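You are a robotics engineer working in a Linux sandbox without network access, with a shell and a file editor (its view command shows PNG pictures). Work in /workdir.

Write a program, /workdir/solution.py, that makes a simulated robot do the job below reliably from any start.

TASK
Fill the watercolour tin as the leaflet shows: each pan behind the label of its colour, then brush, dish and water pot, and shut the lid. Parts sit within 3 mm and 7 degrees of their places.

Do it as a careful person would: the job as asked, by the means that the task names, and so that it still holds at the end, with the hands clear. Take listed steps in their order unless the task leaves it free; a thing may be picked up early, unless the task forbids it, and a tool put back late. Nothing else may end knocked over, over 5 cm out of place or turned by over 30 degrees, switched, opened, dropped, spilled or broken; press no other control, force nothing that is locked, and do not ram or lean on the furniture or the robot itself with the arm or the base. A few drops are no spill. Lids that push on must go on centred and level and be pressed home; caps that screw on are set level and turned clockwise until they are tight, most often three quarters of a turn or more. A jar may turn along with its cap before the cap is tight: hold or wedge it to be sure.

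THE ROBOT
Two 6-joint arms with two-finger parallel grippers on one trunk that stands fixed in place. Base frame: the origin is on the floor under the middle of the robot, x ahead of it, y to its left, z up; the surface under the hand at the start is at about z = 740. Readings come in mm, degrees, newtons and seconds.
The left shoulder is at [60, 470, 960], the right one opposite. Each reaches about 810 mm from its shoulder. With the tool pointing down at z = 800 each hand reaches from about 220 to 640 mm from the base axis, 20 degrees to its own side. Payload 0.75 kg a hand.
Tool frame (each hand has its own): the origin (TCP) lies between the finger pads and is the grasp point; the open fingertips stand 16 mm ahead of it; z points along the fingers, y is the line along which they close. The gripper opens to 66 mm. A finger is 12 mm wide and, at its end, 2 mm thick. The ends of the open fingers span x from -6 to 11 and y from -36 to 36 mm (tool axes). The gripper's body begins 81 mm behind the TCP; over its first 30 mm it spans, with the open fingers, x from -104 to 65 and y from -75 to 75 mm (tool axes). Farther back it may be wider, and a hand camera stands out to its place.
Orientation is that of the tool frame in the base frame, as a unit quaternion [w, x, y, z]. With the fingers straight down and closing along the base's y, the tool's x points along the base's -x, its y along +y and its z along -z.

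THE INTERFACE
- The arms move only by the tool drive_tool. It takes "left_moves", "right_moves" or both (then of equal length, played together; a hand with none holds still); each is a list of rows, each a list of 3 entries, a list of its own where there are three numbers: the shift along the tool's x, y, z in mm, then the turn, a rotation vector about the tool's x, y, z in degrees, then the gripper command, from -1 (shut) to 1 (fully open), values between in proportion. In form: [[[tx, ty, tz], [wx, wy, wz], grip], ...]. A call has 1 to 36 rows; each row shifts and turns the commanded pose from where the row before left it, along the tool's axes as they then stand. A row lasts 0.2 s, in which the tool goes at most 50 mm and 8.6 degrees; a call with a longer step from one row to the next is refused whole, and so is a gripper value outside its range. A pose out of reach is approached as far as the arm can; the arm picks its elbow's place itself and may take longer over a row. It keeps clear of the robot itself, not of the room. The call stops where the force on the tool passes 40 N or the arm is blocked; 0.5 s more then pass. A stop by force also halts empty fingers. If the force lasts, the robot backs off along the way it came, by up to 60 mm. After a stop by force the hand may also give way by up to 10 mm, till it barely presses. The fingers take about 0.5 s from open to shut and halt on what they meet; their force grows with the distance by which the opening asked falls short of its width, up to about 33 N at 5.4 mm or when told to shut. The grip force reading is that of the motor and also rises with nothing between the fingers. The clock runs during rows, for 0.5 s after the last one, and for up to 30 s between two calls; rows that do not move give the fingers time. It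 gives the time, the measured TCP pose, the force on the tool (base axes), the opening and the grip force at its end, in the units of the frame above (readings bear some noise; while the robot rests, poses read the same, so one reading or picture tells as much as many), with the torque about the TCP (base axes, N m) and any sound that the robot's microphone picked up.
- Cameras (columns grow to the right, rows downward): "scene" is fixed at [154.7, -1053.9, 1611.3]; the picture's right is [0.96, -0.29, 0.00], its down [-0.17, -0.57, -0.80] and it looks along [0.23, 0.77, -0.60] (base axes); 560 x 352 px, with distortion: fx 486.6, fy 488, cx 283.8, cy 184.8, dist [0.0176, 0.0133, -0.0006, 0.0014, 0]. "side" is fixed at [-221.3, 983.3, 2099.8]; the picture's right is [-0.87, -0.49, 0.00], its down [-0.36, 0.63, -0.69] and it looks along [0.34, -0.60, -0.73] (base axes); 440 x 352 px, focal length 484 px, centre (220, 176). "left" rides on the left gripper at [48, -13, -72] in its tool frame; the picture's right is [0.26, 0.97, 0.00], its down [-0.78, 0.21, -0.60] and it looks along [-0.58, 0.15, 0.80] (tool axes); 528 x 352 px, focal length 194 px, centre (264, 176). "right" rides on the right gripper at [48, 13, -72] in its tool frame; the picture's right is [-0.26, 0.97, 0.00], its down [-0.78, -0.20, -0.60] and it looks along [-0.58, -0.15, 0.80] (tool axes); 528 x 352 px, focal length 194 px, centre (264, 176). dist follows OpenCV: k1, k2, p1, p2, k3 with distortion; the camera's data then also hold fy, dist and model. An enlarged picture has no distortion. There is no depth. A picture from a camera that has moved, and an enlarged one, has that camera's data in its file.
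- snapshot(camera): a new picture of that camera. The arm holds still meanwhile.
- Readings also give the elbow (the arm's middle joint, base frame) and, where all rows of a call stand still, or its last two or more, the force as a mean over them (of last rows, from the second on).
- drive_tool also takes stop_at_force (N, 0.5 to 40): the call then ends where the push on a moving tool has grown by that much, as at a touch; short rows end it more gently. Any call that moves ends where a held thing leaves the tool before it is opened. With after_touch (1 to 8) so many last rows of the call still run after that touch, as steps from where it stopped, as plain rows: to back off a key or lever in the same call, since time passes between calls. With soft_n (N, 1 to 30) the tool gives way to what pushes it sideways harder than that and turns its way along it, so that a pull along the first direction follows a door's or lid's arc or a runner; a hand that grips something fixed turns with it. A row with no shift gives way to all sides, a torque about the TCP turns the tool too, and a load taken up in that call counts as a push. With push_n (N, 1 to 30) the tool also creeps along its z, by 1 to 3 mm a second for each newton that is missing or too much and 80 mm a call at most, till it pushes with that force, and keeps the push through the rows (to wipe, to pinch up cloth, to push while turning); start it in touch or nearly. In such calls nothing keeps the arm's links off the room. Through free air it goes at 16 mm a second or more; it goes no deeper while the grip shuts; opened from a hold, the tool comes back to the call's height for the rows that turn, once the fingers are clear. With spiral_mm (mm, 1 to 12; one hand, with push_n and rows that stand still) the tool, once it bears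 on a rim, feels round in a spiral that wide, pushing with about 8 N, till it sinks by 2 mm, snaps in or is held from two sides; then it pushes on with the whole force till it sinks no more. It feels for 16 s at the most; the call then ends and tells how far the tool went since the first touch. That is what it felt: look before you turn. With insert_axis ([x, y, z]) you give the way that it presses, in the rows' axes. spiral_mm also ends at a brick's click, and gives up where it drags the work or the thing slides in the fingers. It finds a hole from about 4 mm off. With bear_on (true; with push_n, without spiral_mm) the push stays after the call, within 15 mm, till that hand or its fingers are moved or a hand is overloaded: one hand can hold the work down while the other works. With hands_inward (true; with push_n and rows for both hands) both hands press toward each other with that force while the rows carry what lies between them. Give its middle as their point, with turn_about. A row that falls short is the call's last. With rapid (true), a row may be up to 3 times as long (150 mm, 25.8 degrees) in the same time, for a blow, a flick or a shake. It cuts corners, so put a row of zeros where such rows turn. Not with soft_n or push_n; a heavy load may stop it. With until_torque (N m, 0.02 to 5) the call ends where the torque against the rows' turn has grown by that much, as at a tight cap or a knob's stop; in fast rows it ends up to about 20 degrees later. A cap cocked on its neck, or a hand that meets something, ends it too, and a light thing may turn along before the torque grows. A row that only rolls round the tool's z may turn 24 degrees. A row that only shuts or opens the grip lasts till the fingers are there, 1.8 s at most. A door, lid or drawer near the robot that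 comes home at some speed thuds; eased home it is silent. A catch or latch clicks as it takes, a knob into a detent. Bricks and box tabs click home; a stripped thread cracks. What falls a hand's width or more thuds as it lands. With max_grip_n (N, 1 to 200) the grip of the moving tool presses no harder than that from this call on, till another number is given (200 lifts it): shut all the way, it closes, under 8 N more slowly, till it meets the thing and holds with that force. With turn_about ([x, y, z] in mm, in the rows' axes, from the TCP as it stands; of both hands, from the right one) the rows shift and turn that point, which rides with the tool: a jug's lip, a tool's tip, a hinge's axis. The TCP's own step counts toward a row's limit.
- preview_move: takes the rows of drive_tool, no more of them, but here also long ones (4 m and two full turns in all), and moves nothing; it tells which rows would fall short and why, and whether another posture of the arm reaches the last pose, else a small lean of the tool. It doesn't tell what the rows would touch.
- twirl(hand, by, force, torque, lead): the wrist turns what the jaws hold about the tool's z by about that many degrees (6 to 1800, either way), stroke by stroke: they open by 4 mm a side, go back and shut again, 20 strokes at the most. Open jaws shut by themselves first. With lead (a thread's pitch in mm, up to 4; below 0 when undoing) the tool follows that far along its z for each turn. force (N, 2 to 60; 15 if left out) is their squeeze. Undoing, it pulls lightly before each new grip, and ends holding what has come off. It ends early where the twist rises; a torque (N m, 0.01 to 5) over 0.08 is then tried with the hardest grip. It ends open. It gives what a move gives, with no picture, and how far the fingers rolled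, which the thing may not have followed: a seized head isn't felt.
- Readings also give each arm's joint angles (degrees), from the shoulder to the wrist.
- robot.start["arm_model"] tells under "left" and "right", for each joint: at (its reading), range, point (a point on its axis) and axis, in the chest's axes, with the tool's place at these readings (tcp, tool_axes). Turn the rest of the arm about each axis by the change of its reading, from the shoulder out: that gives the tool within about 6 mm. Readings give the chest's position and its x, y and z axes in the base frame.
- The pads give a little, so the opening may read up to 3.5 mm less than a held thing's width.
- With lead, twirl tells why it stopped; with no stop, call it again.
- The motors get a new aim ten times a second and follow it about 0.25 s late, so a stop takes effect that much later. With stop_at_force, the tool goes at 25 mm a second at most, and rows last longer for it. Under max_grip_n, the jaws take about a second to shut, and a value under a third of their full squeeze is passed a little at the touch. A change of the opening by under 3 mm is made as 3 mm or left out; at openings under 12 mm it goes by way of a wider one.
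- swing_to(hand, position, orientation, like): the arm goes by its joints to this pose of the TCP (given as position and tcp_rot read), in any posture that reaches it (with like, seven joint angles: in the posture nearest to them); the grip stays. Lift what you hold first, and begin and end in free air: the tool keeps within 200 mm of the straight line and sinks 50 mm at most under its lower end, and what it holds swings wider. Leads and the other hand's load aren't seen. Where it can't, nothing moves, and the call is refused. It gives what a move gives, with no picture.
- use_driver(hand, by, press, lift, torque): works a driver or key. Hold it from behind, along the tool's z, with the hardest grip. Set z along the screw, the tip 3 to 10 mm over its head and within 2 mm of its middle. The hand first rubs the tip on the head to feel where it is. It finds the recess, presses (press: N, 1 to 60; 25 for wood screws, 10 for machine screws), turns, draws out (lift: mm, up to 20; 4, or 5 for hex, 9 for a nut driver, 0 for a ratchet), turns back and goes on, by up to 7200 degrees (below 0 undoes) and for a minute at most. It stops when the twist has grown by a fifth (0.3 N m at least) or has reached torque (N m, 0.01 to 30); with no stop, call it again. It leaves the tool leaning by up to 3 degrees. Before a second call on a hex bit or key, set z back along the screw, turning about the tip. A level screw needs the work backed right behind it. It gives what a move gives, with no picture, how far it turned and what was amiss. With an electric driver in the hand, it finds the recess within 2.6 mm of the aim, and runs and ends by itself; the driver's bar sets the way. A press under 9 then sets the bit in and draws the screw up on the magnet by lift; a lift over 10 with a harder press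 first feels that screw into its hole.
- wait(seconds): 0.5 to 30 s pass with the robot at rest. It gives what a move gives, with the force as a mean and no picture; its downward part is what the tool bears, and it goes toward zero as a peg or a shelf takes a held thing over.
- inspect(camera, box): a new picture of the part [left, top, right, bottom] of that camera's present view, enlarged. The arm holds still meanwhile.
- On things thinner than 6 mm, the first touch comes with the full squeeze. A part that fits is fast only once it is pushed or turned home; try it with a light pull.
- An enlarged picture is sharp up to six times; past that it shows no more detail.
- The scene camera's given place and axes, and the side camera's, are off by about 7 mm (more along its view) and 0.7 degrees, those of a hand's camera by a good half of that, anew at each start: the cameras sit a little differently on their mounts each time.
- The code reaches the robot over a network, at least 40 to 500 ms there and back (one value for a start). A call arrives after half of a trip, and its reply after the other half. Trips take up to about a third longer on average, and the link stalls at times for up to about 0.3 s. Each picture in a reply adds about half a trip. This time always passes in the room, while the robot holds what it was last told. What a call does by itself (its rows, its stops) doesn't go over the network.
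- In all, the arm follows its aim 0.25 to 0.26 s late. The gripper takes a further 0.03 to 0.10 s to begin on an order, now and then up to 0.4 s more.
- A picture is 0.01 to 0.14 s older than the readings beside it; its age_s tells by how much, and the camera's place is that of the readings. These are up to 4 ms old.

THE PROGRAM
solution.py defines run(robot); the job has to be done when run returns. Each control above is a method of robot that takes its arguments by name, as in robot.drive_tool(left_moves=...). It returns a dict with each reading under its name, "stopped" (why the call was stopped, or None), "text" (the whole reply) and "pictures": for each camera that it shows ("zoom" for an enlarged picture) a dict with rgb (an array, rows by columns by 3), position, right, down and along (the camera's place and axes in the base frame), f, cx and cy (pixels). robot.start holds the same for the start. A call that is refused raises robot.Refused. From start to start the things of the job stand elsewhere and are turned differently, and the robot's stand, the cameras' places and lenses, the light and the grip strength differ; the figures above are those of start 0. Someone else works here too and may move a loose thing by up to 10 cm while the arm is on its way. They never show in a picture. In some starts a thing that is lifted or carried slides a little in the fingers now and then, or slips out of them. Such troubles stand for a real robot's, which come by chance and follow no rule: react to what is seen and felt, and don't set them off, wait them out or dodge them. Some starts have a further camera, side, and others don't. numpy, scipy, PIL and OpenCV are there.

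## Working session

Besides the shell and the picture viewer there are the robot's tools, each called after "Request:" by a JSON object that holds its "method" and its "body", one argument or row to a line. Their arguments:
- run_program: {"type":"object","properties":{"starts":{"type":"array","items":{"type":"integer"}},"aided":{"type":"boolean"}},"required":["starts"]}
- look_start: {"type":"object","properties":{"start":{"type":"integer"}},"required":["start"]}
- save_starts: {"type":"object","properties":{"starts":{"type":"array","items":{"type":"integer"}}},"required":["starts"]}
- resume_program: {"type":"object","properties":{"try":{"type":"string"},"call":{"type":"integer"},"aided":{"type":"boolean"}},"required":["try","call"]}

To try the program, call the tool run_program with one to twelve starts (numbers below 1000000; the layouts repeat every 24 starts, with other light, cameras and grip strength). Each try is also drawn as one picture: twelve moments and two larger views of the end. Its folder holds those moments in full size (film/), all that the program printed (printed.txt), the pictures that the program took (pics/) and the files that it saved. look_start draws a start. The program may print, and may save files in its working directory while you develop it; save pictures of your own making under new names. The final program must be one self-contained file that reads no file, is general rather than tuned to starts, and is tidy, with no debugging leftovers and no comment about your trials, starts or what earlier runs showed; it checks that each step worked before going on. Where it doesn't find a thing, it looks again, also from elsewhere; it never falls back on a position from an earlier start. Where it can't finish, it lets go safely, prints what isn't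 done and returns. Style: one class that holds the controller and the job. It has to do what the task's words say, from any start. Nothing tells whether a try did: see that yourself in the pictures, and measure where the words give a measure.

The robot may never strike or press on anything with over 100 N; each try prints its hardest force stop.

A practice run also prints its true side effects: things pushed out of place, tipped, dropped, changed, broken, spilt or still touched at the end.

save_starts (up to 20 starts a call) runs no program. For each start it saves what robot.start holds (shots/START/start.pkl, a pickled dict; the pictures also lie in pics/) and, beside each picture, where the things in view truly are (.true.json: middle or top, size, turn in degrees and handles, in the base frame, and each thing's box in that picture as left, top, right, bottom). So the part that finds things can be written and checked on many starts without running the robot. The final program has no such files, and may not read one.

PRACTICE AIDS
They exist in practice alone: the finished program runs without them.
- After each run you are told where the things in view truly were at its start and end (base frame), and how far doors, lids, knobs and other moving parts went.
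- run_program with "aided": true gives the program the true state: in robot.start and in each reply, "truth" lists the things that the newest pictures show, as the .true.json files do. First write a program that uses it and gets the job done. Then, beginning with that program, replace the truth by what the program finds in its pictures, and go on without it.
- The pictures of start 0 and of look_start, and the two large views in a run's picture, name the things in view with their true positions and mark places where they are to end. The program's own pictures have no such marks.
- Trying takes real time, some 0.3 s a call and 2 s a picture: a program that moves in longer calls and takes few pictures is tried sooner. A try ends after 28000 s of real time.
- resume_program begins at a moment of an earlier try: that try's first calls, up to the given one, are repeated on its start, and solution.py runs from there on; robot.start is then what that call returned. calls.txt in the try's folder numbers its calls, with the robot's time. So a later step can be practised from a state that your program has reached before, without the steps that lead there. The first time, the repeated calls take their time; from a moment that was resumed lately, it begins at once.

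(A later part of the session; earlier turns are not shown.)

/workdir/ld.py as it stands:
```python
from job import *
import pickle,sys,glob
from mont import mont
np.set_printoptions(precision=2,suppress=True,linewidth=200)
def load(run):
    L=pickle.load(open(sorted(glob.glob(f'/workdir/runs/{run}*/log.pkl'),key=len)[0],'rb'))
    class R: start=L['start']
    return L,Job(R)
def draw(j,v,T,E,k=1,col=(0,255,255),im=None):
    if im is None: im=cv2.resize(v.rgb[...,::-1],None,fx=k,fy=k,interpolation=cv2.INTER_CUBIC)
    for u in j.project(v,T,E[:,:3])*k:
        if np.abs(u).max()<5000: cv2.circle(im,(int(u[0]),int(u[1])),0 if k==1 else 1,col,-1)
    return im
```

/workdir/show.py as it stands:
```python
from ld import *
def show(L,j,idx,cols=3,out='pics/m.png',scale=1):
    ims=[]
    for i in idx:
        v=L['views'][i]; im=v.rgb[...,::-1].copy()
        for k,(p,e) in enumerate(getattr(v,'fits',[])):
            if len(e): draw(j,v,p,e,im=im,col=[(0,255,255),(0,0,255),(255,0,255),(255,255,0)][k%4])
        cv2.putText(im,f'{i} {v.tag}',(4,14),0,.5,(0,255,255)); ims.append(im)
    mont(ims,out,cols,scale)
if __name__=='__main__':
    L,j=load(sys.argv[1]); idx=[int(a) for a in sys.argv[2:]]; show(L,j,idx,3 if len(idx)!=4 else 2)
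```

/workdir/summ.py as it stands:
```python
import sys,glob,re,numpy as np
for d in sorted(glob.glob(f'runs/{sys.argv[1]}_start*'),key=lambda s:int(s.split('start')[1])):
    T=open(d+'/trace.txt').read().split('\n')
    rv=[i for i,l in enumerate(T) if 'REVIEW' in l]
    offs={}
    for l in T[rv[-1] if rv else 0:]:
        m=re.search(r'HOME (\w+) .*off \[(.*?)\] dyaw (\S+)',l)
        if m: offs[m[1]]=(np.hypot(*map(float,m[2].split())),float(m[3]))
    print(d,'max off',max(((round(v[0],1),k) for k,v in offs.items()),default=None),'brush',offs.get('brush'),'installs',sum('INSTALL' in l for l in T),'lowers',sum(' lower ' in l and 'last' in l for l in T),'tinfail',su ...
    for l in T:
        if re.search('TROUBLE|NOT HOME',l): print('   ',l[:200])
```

Request:
{"method": "run_program", "body": {
  "starts": [221,222,223,224,225,226,227,228,229,230,231,232],
  "aided": true
}}

```text
start 221: the program ran to its end; ended at 952 s after 612 calls; force stops 0; side effects: none; picture: runs/056_start221/film.png
truly, at the start (base frame, mm): watercolour tin middle [496.0, -10.0, 747.0], turned -85.0 degrees; teal refill pan middle [314.0, 281.0, 756.0], turned -77.0 degrees; red refill pan middle [334.0, 199.0, 756.0], turned -77.0 degrees; white refill pan middle [365.0, 312.0, 756.0], turned 3.0 degrees; yellow refill pan middle [394.0, 214.0, 756.0], turned -77.0 degrees; brown refill pan middle [435.0, 310.0, 756.0], turned -77.0 degrees; pink refill pan middle [454.0, 228.0, 756.0], turned -77.0 degrees; blue refill pan middle [495.0, 324.0, 756.0], turned -77.0 degrees; orange refill pan middle [515.0, 243.0, 756.0], turned -77.0 degrees; green refill pan middle [354.0, -222.0, 756.0], turned -176.0 degrees; purple refill pan middle [371.0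, -321.0, 756.0], turned -90.0 degrees; travel brush middle [557.0, -273.0, 760.0], turned 1.0 degrees; small blue dish middle [458.0, -237.0, 756.0], turned -90.0 degrees; little water pot middle [459.0, -321.0, 758.0], turned -90.0 degrees; pan board middle [415.0, 262.0, 744.0], turned -77.0 degrees; brush board middle [464.0, -279.0, 749.0], turned -90.0 degrees
truly, at the end (base frame, mm): watercolour tin middle [499.0, -10.0, 747.0], turned -85.0 degrees; teal refill pan middle [493.0, 40.0, 751.0], turned -85.0 degrees; red refill pan middle [453.0, -15.0, 751.0], turned -85.0 degrees; white refill pan middle [506.0, -112.0, 751.0], turned -85.0 degrees; yellow refill pan middle [444.0, 87.0, 751.0], turned -85.0 degrees; brown refill pan middle [502.0, -60.0, 751.0], turned -85.0 degrees; pink refill pan middle [457.0, -64.0, 751.0], turned -85.0 degrees; blue refill pan middle [489.0, 90.0, 751.0], turned -85.0 degrees; orange refill pan middle [448.0, 36.0, 751.0], turned -85.0 degrees; green refill pan middle [498.0, -10.0, 751.0], turned -85.0 degrees; purple refill pan middle [462.0, -115.0, 751.0], turned -85.0 degrees; travel brush middle [545.0, 55.0, 753.0], turned 5.0 degrees; small blue dish middle [555.0, -47.0, 751.0], turned -85.0 degrees; little water pot middle [559.0, -104.0, 753.0], turned -114.0 degrees; folded yellow t-shirt middle [431.0, 561.0, 792.0], turned -90.0 degrees; folded yellow t-shirt middle [437.0, 555.0, 771.0], turned -89.0 degrees
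truly, parts that move: watercolour tin lid turns from 0 (shut) to 135 (open) degrees: 135 at the start, -0 to 135 on the way, -0 at the end
Done.
real 662s cpu 96s

start 222: the program ran to its end; ended at 1028 s after 582 calls; force stops 0; side effects: none; picture: runs/056_start222/film.png
truly, at the start (base frame, mm): watercolour tin middle [485.0, 0.0, 747.0], turned -105.0 degrees; teal refill pan middle [318.0, 314.0, 756.0], turned -90.0 degrees; red refill pan middle [318.0, 230.0, 756.0], turned -90.0 degrees; white refill pan middle [380.0, 314.0, 756.0], turned -90.0 degrees; yellow refill pan middle [380.0, 230.0, 756.0], turned -90.0 degrees; brown refill pan middle [442.0, 314.0, 756.0], turned -90.0 degrees; pink refill pan middle [442.0, 230.0, 756.0], turned -90.0 degrees; blue refill pan middle [504.0, 314.0, 756.0], turned -90.0 degrees; orange refill pan middle [500.0, 214.0, 756.0], turned 132.0 degrees; green refill pan middle [351.0, -229.0, 756.0], turned -87.0 degrees; purple refill pan middle [356.0, -312.0, 756.0], turned -87.0 degrees; travel brush middle [538.0, -254.0, 760.0], turned 5.0 degrees; small blue dish middle [456.0, -240.0, 756.0], turned 157.0 degrees; little water pot middle [444.0, -307.0, 758.0], turned -87.0 degrees; pan board middle [411.0, 272.0, 744.0], turned -90.0 degrees; brush board middle [446.0, -265.0, 749.0], turned -87.0 degrees
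truly, at the end (base frame, mm): watercolour tin middle [487.0, 0.0, 747.0], turned -106.0 degrees; teal refill pan middle [500.0, 49.0, 751.0], turned -106.0 degrees; red refill pan middle [443.0, 12.0, 751.0], turned -106.0 degrees; white refill pan middle [459.0, -97.0, 751.0], turned -106.0 degrees; yellow refill pan middle [470.0, 110.0, 751.0], turned -106.0 degrees; brown refill pan middle [472.0, -48.0, 751.0], turned -106.0 degrees; pink refill pan middle [430.0, -36.0, 751.0], turned -106.0 degrees; blue refill pan middle [513.0, 98.0, 751.0], turned -105.0 degrees; orange refill pan middle [456.0, 62.0, 751.0], turned 75.0 degrees; green refill pan middle [486.0, 1.0, 751.0], turned -106.0 degrees; purple refill pan middle [416.0, -85.0, 751.0], turned -106.0 degrees; travel brush middle [554.0, 45.0, 753.0], turned -15.0 degrees; small blue dish middle [527.0, -54.0, 751.0], turned -106.0 degrees; little water pot middle [511.0, -108.0, 753.0], turned -131.0 degrees; folded yellow t-shirt middle [431.0, 561.0, 792.0], turned -90.0 degrees; folded yellow t-shirt middle [437.0, 555.0, 771.0], turned -89.0 degrees
truly, parts that move: watercolour tin lid turns from 0 (shut) to 135 (open) degrees: 135 at the start, -0 to 135 on the way, -0 at the end
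Done.
real 677s cpu 100s

start 223: the program ran to its end; ended at 988 s after 630 calls; force stops 0; side effects: none; picture: runs/056_start223/film.png
truly, at the start (base frame, mm): watercolour tin middle [480.0, -5.0, 747.0], turned -95.0 degrees; teal refill pan middle [431.0, 316.0, 756.0], turned -97.0 degrees; red refill pan middle [422.0, 233.0, 756.0], turned -97.0 degrees; white refill pan middle [493.0, 309.0, 756.0], turned -97.0 degrees; yellow refill pan middle [483.0, 226.0, 756.0], turned -97.0 degrees; brown refill pan middle [555.0, 302.0, 756.0], turned -97.0 degrees; pink refill pan middle [545.0, 219.0, 756.0], turned -97.0 degrees; blue refill pan middle [621.0, 277.0, 756.0], turned -59.0 degrees; orange refill pan middle [607.0, 212.0, 756.0], turned -97.0 degrees; green refill pan middle [457.0, -209.0, 756.0], turned 41.0 degrees; purple refill pan middle [452.0, -322.0, 756.0], turned 175.0 degrees; travel brush middle [628.0, -272.0, 760.0], turned -3.0 degrees; small blue dish middle [532.0, -228.0, 756.0], turned -94.0 degrees; little water pot middle [526.0, -312.0, 758.0], turned -94.0 degrees; brush board middle [534.0, -270.0, 749.0], turned -94.0 degrees; watercolour tin lid middle [626.0, -17.0, 802.0], turned to 135.0 degrees (shut 0.0, open 135.0)
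truly, at the end (base frame, mm): watercolour tin middle [484.0, -6.0, 747.0], turned -94.0 degrees; teal refill pan middle [486.0, 44.0, 751.0], turned -94.0 degrees; red refill pan middle [438.0, -3.0, 751.0], turned -94.0 degrees; white refill pan middle [476.0, -107.0, 751.0], turned -94.0 degrees; yellow refill pan middle [445.0, 98.0, 751.0], turned -94.0 degrees; brown refill pan middle [479.0, -56.0, 751.0], turned -94.0 degrees; pink refill pan middle [435.0, -53.0, 751.0], turned -94.0 degrees; blue refill pan middle [490.0, 95.0, 751.0], turned -94.0 degrees; orange refill pan middle [442.0, 47.0, 751.0], turned -94.0 degrees; green refill pan middle [483.0, -6.0, 751.0], turned 86.0 degrees; purple refill pan middle [431.0, -104.0, 751.0], turned -94.0 degrees; travel brush middle [540.0, 49.0, 753.0], turned 176.0 degrees; small blue dish middle [533.0, -52.0, 751.0], turned -94.0 degrees; little water pot middle [530.0, -108.0, 753.0], turned -129.0 degrees; folded yellow t-shirt middle [481.0, 561.0, 792.0], turned -90.0 degrees; folded yellow t-shirt middle [487.0, 555.0, 771.0], turned -89.0 degrees
truly, parts that move: watercolour tin lid turns from 0 (shut) to 135 (open) degrees: 135 at the start, -0 to 135 on the way, -0 at the end
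brown: the right arm was stopped: stopped in row 5 (right hand): the held thing left the tool; the commanded pose is now the measured one
pink: the fingers did not get down beside it
Done.
real 695s cpu 107s

start 224: the program ran to its end; ended at 1167 s after 683 calls; force stops 0; side effects: none; picture: runs/056_start224/film.png
truly, at the start (base frame, mm): watercolour tin middle [446.0, -153.0, 747.0], turned -84.0 degrees; teal refill pan middle [329.0, 164.0, 756.0], turned -85.0 degrees; red refill pan middle [337.0, 80.0, 756.0], turned -85.0 degrees; white refill pan middle [391.0, 170.0, 756.0], turned -85.0 degrees; yellow refill pan middle [399.0, 86.0, 756.0], turned -85.0 degrees; brown refill pan middle [456.0, 190.0, 756.0], turned 27.0 degrees; pink refill pan middle [461.0, 92.0, 756.0], turned -85.0 degrees; blue refill pan middle [514.0, 182.0, 756.0], turned -85.0 degrees; orange refill pan middle [522.0, 98.0, 756.0], turned -85.0 degrees; green refill pan middle [330.0, -382.0, 756.0], turned -85.0 degrees; purple refill pan middle [338.0, -465.0, 756.0], turned -85.0 degrees; travel brush middle [519.0, -401.0, 760.0], turned 7.0 degrees; small blue dish middle [435.0, -387.0, 756.0], turned 141.0 degrees; little water pot middle [438.0, -468.0, 758.0], turned 139.0 degrees; pan board middle [426.0, 131.0, 744.0], turned -85.0 degrees; brush board middle [427.0, -415.0, 749.0], turned -85.0 degrees
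truly, at the end (base frame, mm): watercolour tin middle [448.0, -154.0, 747.0], turned -84.0 degrees; teal refill pan middle [441.0, -104.0, 751.0], turned -84.0 degrees; red refill pan middle [402.0, -160.0, 751.0], turned -84.0 degrees; white refill pan middle [458.0, -255.0, 751.0], turned 96.0 degrees; yellow refill pan middle [391.0, -59.0, 751.0], turned -83.0 degrees; brown refill pan middle [452.0, -205.0, 751.0], turned -83.0 degrees; pink refill pan middle [408.0, -209.0, 751.0], turned -84.0 degrees; blue refill pan middle [436.0, -53.0, 751.0], turned -83.0 degrees; orange refill pan middle [397.0, -109.0, 751.0], turned -84.0 degrees; green refill pan middle [447.0, -154.0, 751.0], turned -84.0 degrees; purple refill pan middle [413.0, -260.0, 751.0], turned 96.0 degrees; travel brush middle [493.0, -88.0, 753.0], turned 6.0 degrees; small blue dish middle [504.0, -191.0, 751.0], turned 97.0 degrees; little water pot middle [512.0, -246.0, 753.0], turned 145.0 degrees; folded yellow t-shirt middle [431.0, 411.0, 792.0], turned -90.0 degrees; folded yellow t-shirt middle [437.0, 405.0, 771.0], turned -89.0 degrees
truly, parts that move: watercolour tin lid turns from 0 (shut) to 135 (open) degrees: 135 at the start, -0 to 135 on the way, -0 at the end
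Done.
real 785s cpu 147s

start 225: the program ran to its end; ended at 1035 s after 531 calls; force stops 0; side effects: none; picture: runs/056_start225/film.png
truly, at the start (base frame, mm): watercolour tin middle [416.0, -58.0, 747.0], turned -94.0 degrees; teal refill pan middle [371.0, 243.0, 756.0], turned -80.0 degrees; red refill pan middle [387.0, 160.0, 756.0], turned -80.0 degrees; white refill pan middle [432.0, 254.0, 756.0], turned -80.0 degrees; yellow refill pan middle [443.0, 187.0, 756.0], turned 122.0 degrees; brown refill pan middle [493.0, 265.0, 756.0], turned -80.0 degrees; pink refill pan middle [509.0, 182.0, 756.0], turned -80.0 degrees; blue refill pan middle [554.0, 276.0, 756.0], turned -80.0 degrees; orange refill pan middle [570.0, 194.0, 756.0], turned -80.0 degrees; green refill pan middle [379.0, -289.0, 756.0], turned -86.0 degrees; purple refill pan middle [385.0, -373.0, 756.0], turned -86.0 degrees; travel brush middle [567.0, -313.0, 760.0], turned 5.0 degrees; small blue dish middle [461.0, -263.0, 756.0], turned -57.0 degrees; little water pot middle [484.0, -367.0, 758.0], turned 144.0 degrees; brush board middle [474.0, -325.0, 749.0], turned -86.0 degrees; watercolour tin lid middle [561.0, -67.0, 802.0], turned to 135.0 degrees (shut 0.0, open 135.0)
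truly, at the end (base frame, mm): watercolour tin middle [417.0, -57.0, 747.0], turned -93.0 degrees; teal refill pan middle [419.0, -6.0, 751.0], turned -93.0 degrees; red refill pan middle [371.0, -54.0, 751.0], turned -93.0 degrees; white refill pan middle [410.0, -158.0, 751.0], turned -93.0 degrees; yellow refill pan middle [377.0, 48.0, 751.0], turned 87.0 degrees; brown refill pan middle [413.0, -108.0, 751.0], turned -94.0 degrees; pink refill pan middle [368.0, -104.0, 751.0], turned -93.0 degrees; blue refill pan middle [422.0, 44.0, 751.0], turned -93.0 degrees; orange refill pan middle [375.0, -4.0, 751.0], turned -93.0 degrees; green refill pan middle [416.0, -56.0, 751.0], turned -93.0 degrees; purple refill pan middle [365.0, -155.0, 751.0], turned -93.0 degrees; travel brush middle [473.0, 0.0, 753.0], turned -4.0 degrees; small blue dish middle [467.0, -101.0, 751.0], turned 87.0 degrees; little water pot middle [464.0, -158.0, 753.0], turned 142.0 degrees; folded yellow t-shirt middle [431.0, 511.0, 792.0], turned -90.0 degrees; folded yellow t-shirt middle [437.0, 505.0, 771.0], turned -89.0 degrees
truly, parts that move: watercolour tin lid turns from 0 (shut) to 135 (open) degrees: 135 at the start, -0 to 135 on the way, -0 at the end
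Done.
real 650s cpu 88s

start 226: the program ran to its end; ended at 1093 s after 633 calls; force stops 0; side effects: none; picture: runs/056_start226/film.png
truly, at the start (base frame, mm): watercolour tin middle [507.0, -8.0, 747.0], turned -86.0 degrees; teal refill pan middle [383.0, 297.0, 756.0], turned -89.0 degrees; red refill pan middle [384.0, 213.0, 756.0], turned -89.0 degrees; white refill pan middle [445.0, 298.0, 756.0], turned -89.0 degrees; yellow refill pan middle [436.0, 214.0, 756.0], turned -58.0 degrees; brown refill pan middle [507.0, 299.0, 756.0], turned -89.0 degrees; pink refill pan middle [508.0, 215.0, 756.0], turned -89.0 degrees; blue refill pan middle [569.0, 300.0, 756.0], turned -89.0 degrees; orange refill pan middle [570.0, 216.0, 756.0], turned -89.0 degrees; green refill pan middle [375.0, -213.0, 756.0], turned -93.0 degrees; purple refill pan middle [370.0, -297.0, 756.0], turned -93.0 degrees; travel brush middle [559.0, -261.0, 760.0], turned -2.0 degrees; small blue dish middle [456.0, -201.0, 756.0], turned -135.0 degrees; little water pot middle [458.0, -303.0, 758.0], turned -93.0 degrees; brush board middle [466.0, -261.0, 749.0], turned -93.0 degrees; pan board middle [476.0, 257.0, 744.0], turned -89.0 degrees
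truly, at the end (base frame, mm): watercolour tin middle [511.0, -9.0, 747.0], turned -85.0 degrees; teal refill pan middle [505.0, 42.0, 751.0], turned -85.0 degrees; red refill pan middle [464.0, -12.0, 751.0], turned -86.0 degrees; white refill pan middle [517.0, -110.0, 751.0], turned 94.0 degrees; yellow refill pan middle [456.0, 89.0, 751.0], turned -85.0 degrees; brown refill pan middle [513.0, -59.0, 751.0], turned -86.0 degrees; pink refill pan middle [469.0, -63.0, 751.0], turned -85.0 degrees; blue refill pan middle [501.0, 92.0, 751.0], turned -85.0 degrees; orange refill pan middle [461.0, 38.0, 751.0], turned -85.0 degrees; green refill pan middle [509.0, -8.0, 751.0], turned -85.0 degrees; purple refill pan middle [472.0, -113.0, 751.0], turned -85.0 degrees; travel brush middle [557.0, 56.0, 753.0], turned 5.0 degrees; small blue dish middle [566.0, -46.0, 751.0], turned -86.0 degrees; little water pot middle [571.0, -103.0, 753.0], turned -118.0 degrees; folded yellow t-shirt middle [481.0, 561.0, 792.0], turned -90.0 degrees; folded yellow t-shirt middle [487.0, 555.0, 771.0], turned -89.0 degrees
truly, parts that move: watercolour tin lid turns from 0 (shut) to 135 (open) degrees: 135 at the start, -0 to 135 on the way, -0 at the end
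Done.
real 697s cpu 101s

start 227: the program ran to its end; ended at 792 s after 548 calls; force stops 0; side effects: none; picture: runs/056_start227/film.png
truly, at the start (base frame, mm): watercolour tin middle [412.0, -51.0, 747.0], turned -83.0 degrees; teal refill pan middle [355.0, 267.0, 756.0], turned 52.0 degrees; red refill pan middle [363.0, 198.0, 756.0], turned -95.0 degrees; white refill pan middle [433.0, 276.0, 756.0], turned -95.0 degrees; yellow refill pan middle [425.0, 192.0, 756.0], turned -95.0 degrees; brown refill pan middle [494.0, 270.0, 756.0], turned -95.0 degrees; pink refill pan middle [476.0, 174.0, 756.0], turned 84.0 degrees; blue refill pan middle [556.0, 264.0, 756.0], turned -95.0 degrees; orange refill pan middle [566.0, 168.0, 756.0], turned -63.0 degrees; green refill pan middle [334.0, -280.0, 756.0], turned -85.0 degrees; purple refill pan middle [342.0, -363.0, 756.0], turned -85.0 degrees; travel brush middle [523.0, -299.0, 760.0], turned 6.0 degrees; small blue dish middle [422.0, -272.0, 756.0], turned -85.0 degrees; little water pot middle [442.0, -366.0, 758.0], turned -108.0 degrees; brush board middle [431.0, -313.0, 749.0], turned -85.0 degrees; pan board middle [459.0, 231.0, 744.0], turned -95.0 degrees
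truly, at the end (base frame, mm): watercolour tin middle [415.0, -53.0, 747.0], turned -83.0 degrees; teal refill pan middle [407.0, -4.0, 751.0], turned -83.0 degrees; red refill pan middle [369.0, -60.0, 751.0], turned -83.0 degrees; white refill pan middle [426.0, -154.0, 751.0], turned -83.0 degrees; yellow refill pan middle [356.0, 41.0, 751.0], turned -83.0 degrees; brown refill pan middle [420.0, -104.0, 751.0], turned -83.0 degrees; pink refill pan middle [375.0, -110.0, 751.0], turned 97.0 degrees; blue refill pan middle [401.0, 47.0, 751.0], turned -83.0 degrees; orange refill pan middle [363.0, -10.0, 751.0], turned -83.0 degrees; green refill pan middle [414.0, -53.0, 751.0], turned -83.0 degrees; purple refill pan middle [382.0, -160.0, 751.0], turned -83.0 degrees; travel brush middle [458.0, 12.0, 753.0], turned 8.0 degrees; small blue dish middle [472.0, -89.0, 751.0], turned 98.0 degrees; little water pot middle [479.0, -146.0, 753.0], turned -130.0 degrees; folded yellow t-shirt middle [431.0, 511.0, 792.0], turned -90.0 degrees; folded yellow t-shirt middle [437.0, 505.0, 771.0], turned -89.0 degrees
truly, parts that move: watercolour tin lid turns from 0 (shut) to 135 (open) degrees: 135 at the start, -0 to 135 on the way, -0 at the end
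Done.
real 564s cpu 86s

start 228: the program ran to its end; ended at 1000 s after 571 calls; force stops 0; side effects: none; picture: runs/056_start228/film.png
truly, at the start (base frame, mm): watercolour tin middle [460.0, 55.0, 747.0], turned -114.0 degrees; teal refill pan middle [395.0, 365.0, 756.0], turned -93.0 degrees; red refill pan middle [395.0, 289.0, 756.0], turned 33.0 degrees; white refill pan middle [457.0, 361.0, 756.0], turned -93.0 degrees; yellow refill pan middle [452.0, 277.0, 756.0], turned -93.0 degrees; brown refill pan middle [519.0, 358.0, 756.0], turned -93.0 degrees; pink refill pan middle [514.0, 274.0, 756.0], turned -93.0 degrees; blue refill pan middle [574.0, 337.0, 756.0], turned 122.0 degrees; orange refill pan middle [576.0, 270.0, 756.0], turned -93.0 degrees; green refill pan middle [454.0, -145.0, 756.0], turned -46.0 degrees; purple refill pan middle [424.0, -248.0, 756.0], turned -101.0 degrees; travel brush middle [616.0, -238.0, 760.0], turned -10.0 degrees; small blue dish middle [527.0, -182.0, 756.0], turned -101.0 degrees; little water pot middle [522.0, -250.0, 758.0], turned 64.0 degrees; brush board middle [524.0, -224.0, 749.0], turned -101.0 degrees; watercolour tin lid middle [594.0, -4.0, 802.0], turned to 135.0 degrees (shut 0.0, open 135.0)
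truly, at the end (base frame, mm): watercolour tin middle [488.0, 7.0, 747.0], turned -124.0 degrees; teal refill pan middle [516.0, 50.0, 751.0], turned -124.0 degrees; red refill pan middle [450.0, 33.0, 751.0], turned -124.0 degrees; white refill pan middle [430.0, -76.0, 751.0], turned -124.0 degrees; yellow refill pan middle [507.0, 117.0, 751.0], turned 56.0 degrees; brown refill pan middle [459.0, -34.0, 751.0], turned -124.0 degrees; pink refill pan middle [422.0, -9.0, 751.0], turned -124.0 degrees; blue refill pan middle [544.0, 92.0, 751.0], turned -124.0 degrees; orange refill pan middle [478.0, 76.0, 751.0], turned -124.0 degrees; green refill pan middle [487.0, 8.0, 751.0], turned 56.0 degrees; purple refill pan middle [393.0, -50.0, 751.0], turned -124.0 degrees; travel brush middle [566.0, 28.0, 753.0], turned -34.0 degrees; small blue dish middle [508.0, -57.0, 751.0], turned -124.0 degrees; little water pot middle [476.0, -104.0, 753.0], turned 0.0 degrees; folded yellow t-shirt middle [481.0, 611.0, 792.0], turned -90.0 degrees; folded yellow t-shirt middle [487.0, 605.0, 771.0], turned -89.0 degrees
truly, parts that move: watercolour tin lid turns from 0 (shut) to 135 (open) degrees: 135 at the start, -0 to 135 on the way, -0 at the end
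Done.
real 648s cpu 93s

start 229: the program ran to its end; ended at 1131 s after 660 calls; force stops 0; side effects: none; picture: runs/056_start229/film.png
truly, at the start (base frame, mm): watercolour tin middle [465.0, -99.0, 747.0], turned -113.0 degrees; teal refill pan middle [338.0, 205.0, 756.0], turned -91.0 degrees; red refill pan middle [336.0, 121.0, 756.0], turned -91.0 degrees; white refill pan middle [401.0, 220.0, 756.0], turned -153.0 degrees; yellow refill pan middle [388.0, 125.0, 756.0], turned -12.0 degrees; brown refill pan middle [461.0, 202.0, 756.0], turned -91.0 degrees; pink refill pan middle [459.0, 118.0, 756.0], turned -91.0 degrees; blue refill pan middle [523.0, 200.0, 756.0], turned -91.0 degrees; orange refill pan middle [521.0, 116.0, 756.0], turned -91.0 degrees; green refill pan middle [337.0, -319.0, 756.0], turned -94.0 degrees; purple refill pan middle [312.0, -408.0, 756.0], turned 161.0 degrees; travel brush middle [520.0, -368.0, 760.0], turned -3.0 degrees; small blue dish middle [408.0, -341.0, 756.0], turned 79.0 degrees; little water pot middle [419.0, -408.0, 758.0], turned -94.0 degrees; brush board middle [427.0, -367.0, 749.0], turned -94.0 degrees; watercolour tin lid middle [599.0, -156.0, 802.0], turned to 135.0 degrees (shut 0.0, open 135.0)
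truly, at the end (base frame, mm): watercolour tin middle [468.0, -96.0, 747.0], turned -113.0 degrees; teal refill pan middle [487.0, -49.0, 751.0], turned -113.0 degrees; red refill pan middle [426.0, -78.0, 751.0], turned 68.0 degrees; white refill pan middle [427.0, -189.0, 751.0], turned -113.0 degrees; yellow refill pan middle [465.0, 16.0, 751.0], turned -113.0 degrees; brown refill pan middle [447.0, -142.0, 751.0], turned 67.0 degrees; pink refill pan middle [406.0, -124.0, 751.0], turned 67.0 degrees; blue refill pan middle [507.0, -2.0, 751.0], turned -113.0 degrees; orange refill pan middle [445.0, -31.0, 751.0], turned -113.0 degrees; green refill pan middle [467.0, -95.0, 751.0], turned -113.0 degrees; purple refill pan middle [386.0, -171.0, 751.0], turned -113.0 degrees; travel brush middle [540.0, -61.0, 753.0], turned -23.0 degrees; small blue dish middle [500.0, -155.0, 751.0], turned -113.0 degrees; little water pot middle [478.0, -207.0, 753.0], turned -118.0 degrees; folded yellow t-shirt middle [431.0, 461.0, 792.0], turned -90.0 degrees; folded yellow t-shirt middle [437.0, 455.0, 771.0], turned -89.0 degrees
truly, parts that move: watercolour tin lid turns from 0 (shut) to 135 (open) degrees: 135 at the start, -0 to 135 on the way, -0 at the end
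brown: it is not where it was
Done.
real 717s cpu 108s

start 230: the program ran to its end; ended at 1036 s after 596 calls; force stops 0; side effects: none; picture: runs/056_start230/film.png
truly, at the start (base frame, mm): watercolour tin middle [480.0, -6.0, 747.0], turned -79.0 degrees; teal refill pan middle [360.0, 302.0, 756.0], turned -88.0 degrees; red refill pan middle [363.0, 218.0, 756.0], turned -88.0 degrees; white refill pan middle [422.0, 304.0, 756.0], turned -88.0 degrees; yellow refill pan middle [425.0, 220.0, 756.0], turned -88.0 degrees; brown refill pan middle [484.0, 306.0, 756.0], turned -88.0 degrees; pink refill pan middle [487.0, 222.0, 756.0], turned -88.0 degrees; blue refill pan middle [554.0, 321.0, 756.0], turned -34.0 degrees; orange refill pan middle [548.0, 224.0, 756.0], turned -88.0 degrees; green refill pan middle [367.0, -211.0, 756.0], turned -110.0 degrees; purple refill pan middle [355.0, -307.0, 756.0], turned -87.0 degrees; travel brush middle [539.0, -251.0, 760.0], turned 4.0 degrees; small blue dish middle [439.0, -219.0, 756.0], turned -87.0 degrees; little water pot middle [443.0, -303.0, 758.0], turned -87.0 degrees; pan board middle [454.0, 263.0, 744.0], turned -88.0 degrees; brush board middle [446.0, -261.0, 749.0], turned -87.0 degrees
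truly, at the end (base frame, mm): watercolour tin middle [484.0, -8.0, 747.0], turned -79.0 degrees; teal refill pan middle [473.0, 41.0, 751.0], turned -79.0 degrees; red refill pan middle [438.0, -17.0, 751.0], turned -79.0 degrees; white refill pan middle [503.0, -107.0, 751.0], turned -79.0 degrees; yellow refill pan middle [418.0, 83.0, 751.0], turned -78.0 degrees; brown refill pan middle [492.0, -57.0, 751.0], turned -79.0 degrees; pink refill pan middle [449.0, -66.0, 751.0], turned -79.0 degrees; blue refill pan middle [462.0, 91.0, 751.0], turned -78.0 degrees; orange refill pan middle [429.0, 32.0, 751.0], turned -79.0 degrees; green refill pan middle [483.0, -8.0, 751.0], turned -79.0 degrees; purple refill pan middle [458.0, -116.0, 751.0], turned -79.0 degrees; travel brush middle [523.0, 61.0, 753.0], turned 11.0 degrees; small blue dish middle [543.0, -38.0, 751.0], turned -79.0 degrees; little water pot middle [555.0, -94.0, 753.0], turned -106.0 degrees; folded yellow t-shirt middle [431.0, 561.0, 792.0], turned -90.0 degrees; folded yellow t-shirt middle [437.0, 555.0, 771.0], turned -89.0 degrees
truly, parts that move: watercolour tin lid turns from 0 (shut) to 135 (open) degrees: 135 at the start, -0 to 135 on the way, -0 at the end
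Done.
real 679s cpu 97s

start 231: the program ran to its end; ended at 883 s after 532 calls; force stops 0; side effects: none; picture: runs/056_start231/film.png
truly, at the start (base frame, mm): watercolour tin middle [403.0, 54.0, 747.0], turned -110.0 degrees; teal refill pan middle [310.0, 360.0, 756.0], turned 21.0 degrees; red refill pan middle [324.0, 276.0, 756.0], turned -93.0 degrees; white refill pan middle [390.0, 357.0, 756.0], turned -93.0 degrees; yellow refill pan middle [386.0, 274.0, 756.0], turned -93.0 degrees; brown refill pan middle [452.0, 355.0, 756.0], turned -93.0 degrees; pink refill pan middle [448.0, 271.0, 756.0], turned -93.0 degrees; blue refill pan middle [510.0, 338.0, 756.0], turned 171.0 degrees; orange refill pan middle [510.0, 268.0, 756.0], turned -93.0 degrees; green refill pan middle [313.0, -185.0, 756.0], turned -89.0 degrees; purple refill pan middle [324.0, -281.0, 756.0], turned 179.0 degrees; travel brush middle [499.0, -220.0, 760.0], turned 2.0 degrees; small blue dish middle [398.0, -204.0, 756.0], turned 145.0 degrees; little water pot middle [415.0, -280.0, 758.0], turned -91.0 degrees; pan board middle [419.0, 314.0, 744.0], turned -93.0 degrees; watercolour tin lid middle [540.0, 5.0, 802.0], turned to 135.0 degrees (shut 0.0, open 135.0)
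truly, at the end (base frame, mm): watercolour tin middle [406.0, 54.0, 747.0], turned -110.0 degrees; teal refill pan middle [422.0, 102.0, 751.0], turned -110.0 degrees; red refill pan middle [362.0, 69.0, 751.0], turned -110.0 degrees; white refill pan middle [370.0, -41.0, 751.0], turned -110.0 degrees; yellow refill pan middle [397.0, 165.0, 751.0], turned -110.0 degrees; brown refill pan middle [387.0, 6.0, 751.0], turned -110.0 degrees; pink refill pan middle [345.0, 22.0, 751.0], turned -110.0 degrees; blue refill pan middle [438.0, 150.0, 751.0], turned 70.0 degrees; orange refill pan middle [380.0, 117.0, 751.0], turned -110.0 degrees; green refill pan middle [405.0, 55.0, 751.0], turned -110.0 degrees; purple refill pan middle [328.0, -26.0, 751.0], turned -110.0 degrees; travel brush middle [475.0, 94.0, 753.0], turned 160.0 degrees; small blue dish middle [440.0, -3.0, 751.0], turned -110.0 degrees; little water pot middle [421.0, -56.0, 753.0], turned -141.0 degrees; folded yellow t-shirt middle [381.0, 611.0, 792.0], turned -90.0 degrees; teal letter peg middle [407.0, -567.0, 762.0], turned -90.0 degrees
truly, parts that move: watercolour tin lid turns from 0 (shut) to 135 (open) degrees: 135 at the start, -0 to 135 on the way, -0 at the end
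green: it is not where it was
Done.
real 601s cpu 94s

start 232: the program ran to its end; ended at 955 s after 613 calls; force stops 0; side effects: none; picture: runs/056_start232/film.png
truly, at the start (base frame, mm): watercolour tin middle [489.0, 6.0, 747.0], turned -74.0 degrees; teal refill pan middle [314.0, 312.0, 756.0], turned -81.0 degrees; red refill pan middle [313.0, 240.0, 756.0], turned -45.0 degrees; white refill pan middle [375.0, 322.0, 756.0], turned -81.0 degrees; yellow refill pan middle [388.0, 239.0, 756.0], turned -81.0 degrees; brown refill pan middle [436.0, 332.0, 756.0], turned -81.0 degrees; pink refill pan middle [449.0, 249.0, 756.0], turned -81.0 degrees; blue refill pan middle [511.0, 357.0, 756.0], turned 136.0 degrees; orange refill pan middle [524.0, 249.0, 756.0], turned 81.0 degrees; green refill pan middle [373.0, -219.0, 756.0], turned -91.0 degrees; purple refill pan middle [369.0, -290.0, 756.0], turned 121.0 degrees; travel brush middle [558.0, -260.0, 760.0], turned 0.0 degrees; small blue dish middle [461.0, -221.0, 756.0], turned -91.0 degrees; little water pot middle [459.0, -305.0, 758.0], turned -91.0 degrees; brush board middle [465.0, -263.0, 749.0], turned -91.0 degrees; pan board middle [412.0, 285.0, 744.0], turned -81.0 degrees
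truly, at the end (base frame, mm): watercolour tin middle [492.0, 11.0, 747.0], turned -74.0 degrees; teal refill pan middle [477.0, 60.0, 751.0], turned -74.0 degrees; red refill pan middle [448.0, -2.0, 751.0], turned -74.0 degrees; white refill pan middle [519.0, -87.0, 751.0], turned -74.0 degrees; yellow refill pan middle [419.0, 96.0, 751.0], turned -74.0 degrees; brown refill pan middle [505.0, -39.0, 751.0], turned -74.0 degrees; pink refill pan middle [462.0, -51.0, 751.0], turned -75.0 degrees; blue refill pan middle [463.0, 109.0, 751.0], turned 106.0 degrees; orange refill pan middle [433.0, 47.0, 751.0], turned 106.0 degrees; green refill pan middle [491.0, 11.0, 751.0], turned -74.0 degrees; purple refill pan middle [476.0, -99.0, 751.0], turned 106.0 degrees; travel brush middle [525.0, 84.0, 753.0], turned 16.0 degrees; small blue dish middle [554.0, -14.0, 751.0], turned -74.0 degrees; little water pot middle [570.0, -69.0, 753.0], turned -75.0 degrees; folded yellow t-shirt middle [431.0, 561.0, 792.0], turned -90.0 degrees; folded yellow t-shirt middle [437.0, 555.0, 771.0], turned -89.0 degrees
truly, parts that move: watercolour tin lid turns from 0 (shut) to 135 (open) degrees: 135 at the start, -0 to 135 on the way, -0 at the end
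Done.
real 678s cpu 102s
```

```bash
cd /workdir; python summ.py 056; ls runs/056_start228; grep -n "SURVEY" runs/056_start228/trace.txt | cut -c1-170 | head -40
```

```text
runs/056_start221 max off (np.float64(1.3), 'blue') brush (np.float64(0.6708203932499369), 0.0) installs 20 lowers 33 tinfail 0
runs/056_start222 max off (np.float64(1.9), 'white') brush (np.float64(0.8602325267042626), 1.0) installs 19 lowers 32 tinfail 0
runs/056_start223 max off (np.float64(1.5), 'purple') brush (np.float64(0.3605551275463989), 0.0) installs 21 lowers 35 tinfail 0
    [157 v49 272s] TROUBLE the right arm was stopped: stopped in row 5 (right hand): the held thing left the tool; the commanded pose is now the measured one 0.0
    [363 v104 570s] TROUBLE the fingers did not get down beside it 40.0
runs/056_start224 max off (np.float64(1.6), 'pot') brush (np.float64(0.806225774829855), 0.0) installs 21 lowers 31 tinfail 0
    [532 v158 884s]  NOT HOME pot [0.3 0.4 3.7] [11.2 -6.1 -0.2] TRUE [511.0, -246.0, 753.0] tilt 0 off [-1.1  1.2] dyaw -41.0 tin [448.0, -154.0] -84.0
    [568 v182 948s]  NOT HOME pot [0.7 0.2 3.7] [13.1 -0.4  0. ] TRUE [511.0, -246.0, 753.0] tilt 0 off [-1.1  1.2] dyaw -41.0 tin [448.0, -154.0] -84.0
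    [604 v206 1011s]  NOT HOME pot [0.6 0.3 3.7] [12.7 -0.3 -0.1] TRUE [511.0, -246.0, 753.0] tilt 0 off [-1.1  1.2] dyaw -41.0 tin [448.0, -154.0] -84.0
runs/056_start225 max off (np.float64(2.1), 'orange') brush (np.float64(1.118033988749895), -1.0) installs 16 lowers 29 tinfail 0
runs/056_start226 max off (np.float64(1.4), 'blue') brush (np.float64(0.565685424949238), 0.0) installs 21 lowers 34 tinfail 0
runs/056_start227 max off (np.float64(1.9), 'orange') brush (np.float64(0.9219544457292888), 1.0) installs 16 lowers 30 tinfail 0
runs/056_start228 max off (np.float64(1.7), 'blue') brush (np.float64(0.8544003745317531), 0.0) installs 17 lowers 30 tinfail 0
runs/056_start229 max off (np.float64(1.2), 'pot') brush (np.float64(0.1414213562373095), 0.0) installs 23 lowers 35 tinfail 0
    [171 v54 302s] TROUBLE it is not where it was 39.9
    [533 v155 904s]  NOT HOME brush [ 2.2 -0.2  0.4] [-0.  -0.4 -0.3] TRUE [537.0, -64.0, 753.0] tilt 90 off [ 2.4 -0.3] dyaw 0.0 tin [467.0, -97.0] -113.0
    [535 v156 907s]  NOT HOME brush [ 2.2 -0.2  0.4] [-0.  -0.4 -0.3] TRUE [537.0, -64.0, 753.0] tilt 90 off [ 2.4 -0.3] dyaw 0.0 tin [467.0, -97.0] -113.0
runs/056_start230 max off (np.float64(1.9), 'white') brush (np.float64(0.447213595499958), 0.0) installs 19 lowers 32 tinfail 1
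runs/056_start231 max off (np.float64(1.4), 'red') brush (np.float64(1.252996408614167), 0.0) installs 16 lowers 28 tinfail 0
    [102 v34 193s] TROUBLE it is not where it was 40.0
runs/056_start232 max off (np.float64(1.3), 'dish') brush (np.float64(1.0), 0.0) installs 20 lowers 33 tinfail 1
calls.txt
film
film.png
log.pkl
pics
printed.txt
solution.py
trace.txt
3:[8 v2 11s] SURVEY right [449.2  45.5 744.7] -114.8 lid 135 TRUE [460.0, 55.0, 747.0] -114.0 135.0
10:[20 v8 36s] SURVEY left [460.6  52.7 751.1] -111.8 lid 135 TRUE [460.0, 55.0, 747.0] -114.0 135.0
16:[29 v12 58s] SURVEY right [467.7  51.4 749.8] -114.3 lid 135 TRUE [460.0, 55.0, 747.0] -114.0 135.0
18:[31 v13 61s] SURVEY right [458.8  54.4 749.9] -113.5 lid 135 TRUE [460.0, 55.0, 747.0] -114.0 135.0
450:[534 v165 908s] SURVEY left [459.6  52.8 749.2] -113.0 lid 135 TRUE [461.0, 54.0, 747.0] -113.0 135.0
454:[537 v166 919s] SURVEY right [460.4  53.2 748.4] -113.2 lid 135 TRUE [461.0, 54.0, 747.0] -113.0 135.0
458:[544 v167 944s] SURVEY right [460.1  53.2 748. ] -113.2 lid 66 TRUE [461.0, 54.0, 747.0] -113.0 66.7
471:[558 v168 975s] SURVEY left [486.5   6.1 750.3] -123.9 lid 34.7 TRUE [488.0, 7.0, 747.0] -124.0 34.8
483:[570 v169 996s] SURVEY left [485.2   5.4 750.3] -122.7 lid 0.9 TRUE [488.0, 7.0, 747.0] -124.0 -0.0
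```

```bash
cd /workdir; sed -n 448,490p runs/056_start228/trace.txt | cut -c1-190; sed -n 540,575p runs/056_start228/calls.txt
```

```text
[534 v165 908s]   face False (58, 0.38666666666666666) 1.2s
[534 v165 908s]   tin survey_tin OK 441 0.89 0.25 [ 0.8 -1.1 -1.2] [-0.1  0.2  0. ] z749.0 tilt0.3
[534 v165 908s] SURVEY left [459.6  52.8 749.2] -113.0 lid 135 TRUE [461.0, 54.0, 747.0] -113.0 135.0
[534 v165 908s] RAISE
[537 v166 919s]   face False (48, 0.3356643356643357) 1.1s
[537 v166 919s]   tin survey_tin OK 438 0.89 0.26 [-0.7  0.6 -0.7] [-0.2 -0.6 -0.2] z748.8 tilt0.4
[537 v166 919s] SURVEY right [460.4  53.2 748.4] -113.2 lid 135 TRUE [461.0, 54.0, 747.0] -113.0 135.0
[542 v166 939s] CLOSE
[544 v167 944s]   face False (59, 0.43703703703703706) 1.5s
[544 v167 944s]   tin survey_tin OK 434 0.89 0.26 [ 0.1 -0.2 -0.4] [-0.3 -0.1 -0. ] z748.8 tilt0.6
[544 v167 944s] SURVEY right [460.1  53.2 748. ] -113.2 lid 66 TRUE [461.0, 54.0, 747.0] -113.0 66.7
[544 v167 944s] PRESS
[548 v167 962s]   ease press_lid z775.6 [ 2.5 -1.   3.4] [2.1, -1.4, 2.8] 
[549 v167 963s]   ease press_lid z772.6 [ 2.2 -0.8  2.6] [1.9, -1.2, 2.5] 
[550 v167 964s]   ease press_lid z769.6 [ 1.6 -0.5  1.7] [-2.0, 1.1, 4.8] 
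[551 v167 965s]   ease press_lid z766.6 [ 2.3 -1.2  4.4] [-1.2, 2.0, 6.2] 
[552 v167 966s]   ease press_lid z763.6 [ 1.8 -0.4  2.8] [-2.7, 2.6, 5.2] 
[553 v167 967s]   ease press_lid z760.6 [ 2.1 -0.7  3.4] [-0.8, 1.7, 5.1] 
[554 v167 968s]   ease press_lid z757.6 [ 2.2 -1.1  3.8] [-0.7, 1.0, 5.5] 
[555 v167 969s]   ease press_lid z754.7 [ 1.8 -1.1  4.4] [1.0, 0.5, 5.0] 
[556 v167 971s] PRESSED False
[556 v167 971s] CLOSE
[558 v168 975s]   face True (118, 0.9915966386554622) 1.4s
[558 v168 975s] SURVEY left [486.5   6.1 750.3] -123.9 lid 34.7 TRUE [488.0, 7.0, 747.0] -124.0 34.8
[558 v168 975s] PRESS
[561 v168 984s]   ease press_lid z777.5 [ 2.4 -0.9  1.6] [2.7, -1.7, 3.5] 
[562 v168 985s]   ease press_lid z774.5 [ 0.6 -0.1  1.2] [-3.2, 1.7, 2.0] 
[563 v168 986s]   ease press_lid z771.5 [0.8 0.1 0.9] [-4.4, 3.7, 1.6] 
[564 v168 987s]   ease press_lid z768.5 [1.1 0.1 3.1] [-7.3, 6.2, 5.6] 
[565 v168 988s]   ease press_lid z765.5 [ 1.7 -1.2  6.3] [-3.3, 3.5, 9.0] 
[566 v168 989s]   ease press_lid z762.5 [ 2.2 -1.8  9.1] [-4.9, 5.2, 12.1] 
[567 v168 990s]   ease press_lid z759.5 [ 2.3 -2.1 12.1] [-5.3, 6.6, 11.8] 
[568 v168 992s] PRESSED True
[568 v168 992s] CLOSE
[570 v169 996s]   face True (152, 0.9382716049382716) 2.4s
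[570 v169 996s] SURVEY left [485.2   5.4 750.3] -122.7 lid 0.9 TRUE [488.0, 7.0, 747.0] -124.0 -0.0
540 933.4 s drive_tool
541 936.4 s drive_tool
542 939.0 s drive_tool
543 944.2 s drive_tool
544 944.5 s snapshot
545 950.8 s drive_tool
546 955.2 s drive_tool
547 960.3 s drive_tool
548 961.8 s drive_tool
549 962.8 s drive_tool
550 963.8 s drive_tool
551 964.8 s drive_tool
552 965.8 s drive_tool
553 966.7 s drive_tool
554 967.7 s drive_tool
555 968.7 s drive_tool
556 971.3 s drive_tool
557 974.7 s drive_tool
558 975.0 s snapshot
559 979.2 s drive_tool
560 982.8 s drive_tool
561 984.4 s drive_tool
562 985.3 s drive_tool
563 986.3 s drive_tool
564 987.3 s drive_tool
565 988.3 s drive_tool
566 989.3 s drive_tool
567 990.3 s drive_tool
568 992.4 s drive_tool
569 995.6 s drive_tool
570 995.9 s snapshot
571 1000.3 s drive_tool
```

```bash
cd /workdir; grep -n "pot" runs/056_start224/trace.txt | grep -v scan | cut -c1-190
```

```text
354:[492 v143 823s] INSTALL pot
373:[521 v151 864s]   seat pot 94 0.98 margin 0.069 [-0.6  1.  -0.2] [-0.   0.  -0.1]
374:[521 v151 864s]  HOME pot [-0.6  1.  -0.2] [-0.   0.  -0.1] TRUE [511.0, -246.0, 753.0] tilt 0 off [-1.1  1.2] dyaw -41.0 tin [448.0, -154.0] -84.0
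387:[528 v156 874s]   seat pot 60 1.0 margin 0.026 False
389:[530 v157 879s]   seat pot 69 0.72 margin -0.011 [0.1 0.1 0.8] [-0.1 -0.1  0. ]
391:[532 v158 884s]   seat pot 88 0.92 margin -0.020 [0.3 0.4 3.7] [11.2 -6.1 -0.2]
392:[532 v158 884s]  NOT HOME pot [0.3 0.4 3.7] [11.2 -6.1 -0.2] TRUE [511.0, -246.0, 753.0] tilt 0 off [-1.1  1.2] dyaw -41.0 tin [448.0, -154.0] -84.0
433:[553 v173 921s] INSTALL pot
435:[555 v174 925s]   seat pot 75 0.78 margin -0.010 [0.4 0.5 0.8] [ 0.  -0.1 -0.1]
437:[557 v175 929s]   seat pot 67 0.7 margin -0.014 [0.2 0.  0.8] [-0.  -0.1 -0.1]
438:[557 v175 929s]  HOME pot [0.2 0.  0.8] [-0.  -0.1 -0.1] TRUE [511.0, -246.0, 753.0] tilt 0 off [-1.1  1.2] dyaw -41.0 tin [448.0, -154.0] -84.0
451:[564 v180 938s]   seat pot 60 1.0 margin 0.021 False
453:[566 v181 943s]   seat pot 72 0.75 margin -0.004 [0.1 0.1 0.9] [ 0.   0.1 -0. ]
455:[568 v182 948s]   seat pot 84 0.88 margin -0.024 [0.7 0.2 3.7] [13.1 -0.4  0. ]
456:[568 v182 948s]  NOT HOME pot [0.7 0.2 3.7] [13.1 -0.4  0. ] TRUE [511.0, -246.0, 753.0] tilt 0 off [-1.1  1.2] dyaw -41.0 tin [448.0, -154.0] -84.0
497:[589 v197 985s] INSTALL pot
499:[591 v198 989s]   seat pot 76 0.79 margin -0.010 [0.4 0.4 0.8] [ 0.1 -0.1 -0.2]
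501:[593 v199 993s]   seat pot 73 0.76 margin -0.014 [0.1 0.  0.8] [-0.1 -0.1  0.1]
502:[593 v199 993s]  HOME pot [0.1 0.  0.8] [-0.1 -0.1  0.1] TRUE [511.0, -246.0, 753.0] tilt 0 off [-1.1  1.2] dyaw -41.0 tin [448.0, -154.0] -84.0
515:[600 v204 1002s]   seat pot 61 1.0 margin 0.031 False
517:[602 v205 1006s]   seat pot 76 0.79 margin -0.017 [0.5 0.4 3.4] [-11.2   6.3   0.4]
519:[604 v206 1011s]   seat pot 86 0.9 margin -0.027 [0.6 0.3 3.7] [12.7 -0.3 -0.1]
520:[604 v206 1011s]  NOT HOME pot [0.6 0.3 3.7] [12.7 -0.3 -0.1] TRUE [511.0, -246.0, 753.0] tilt 0 off [-1.1  1.2] dyaw -41.0 tin [448.0, -154.0] -84.0
561:[625 v221 1048s] INSTALL pot
563:[627 v222 1052s]   seat pot 72 0.75 margin -0.014 [0.4 0.5 0.8] [ 0.  -0.1  0.1]
565:[629 v223 1056s]   seat pot 71 0.74 margin -0.011 [0.1 0.1 0.9] [-0.1 -0.  -0.1]
566:[629 v223 1056s]  HOME pot [0.4 0.5 0.8] [ 0.  -0.1  0.1] TRUE [511.0, -246.0, 753.0] tilt 0 off [-1.1  1.2] dyaw -41.0 tin [448.0, -154.0] -84.0
579:[636 v228 1064s]   seat pot 59 1.0 margin 0.029 False
581:[638 v229 1069s]   seat pot 72 0.75 margin -0.008 [0.1 0.  0.8] [-0.1 -0.1  0.1]
583:[640 v230 1074s]   seat pot 83 0.86 margin -0.014 [-0.7  0.7 -0.1] [0.1 0.  0.1]
584:[640 v230 1074s]  HOME pot [-0.7  0.7 -0.1] [0.1 0.  0.1] TRUE [511.0, -246.0, 753.0] tilt 0 off [-1.1  1.2] dyaw -41.0 tin [448.0, -154.0] -84.0
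```

View /workdir/runs/056_start228/film.png

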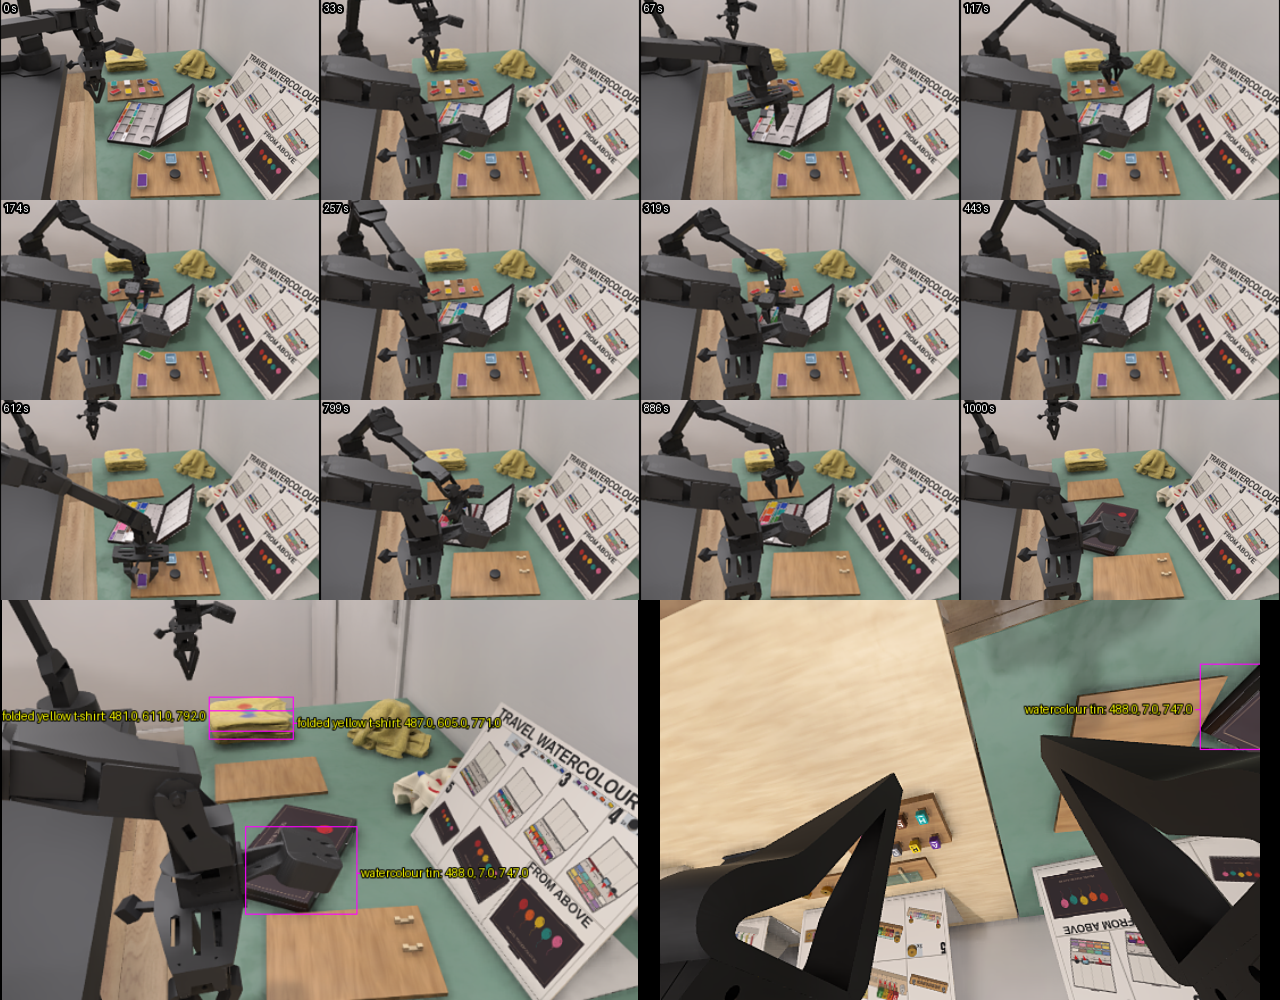

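```bash
cd /workdir; python show.py 056_start224 151 156 157 158 174 175; cat > solution.py <<'EOF'
def run(robot):
    for cam in ('scene',):
        r=robot.snapshot(camera=cam)
        for t in r['truth']:
            if 'tin' in t.get('name',''): print(t)
        print(r['left_position'],r['right_position'])
EOF
```

```text
(no output)
```

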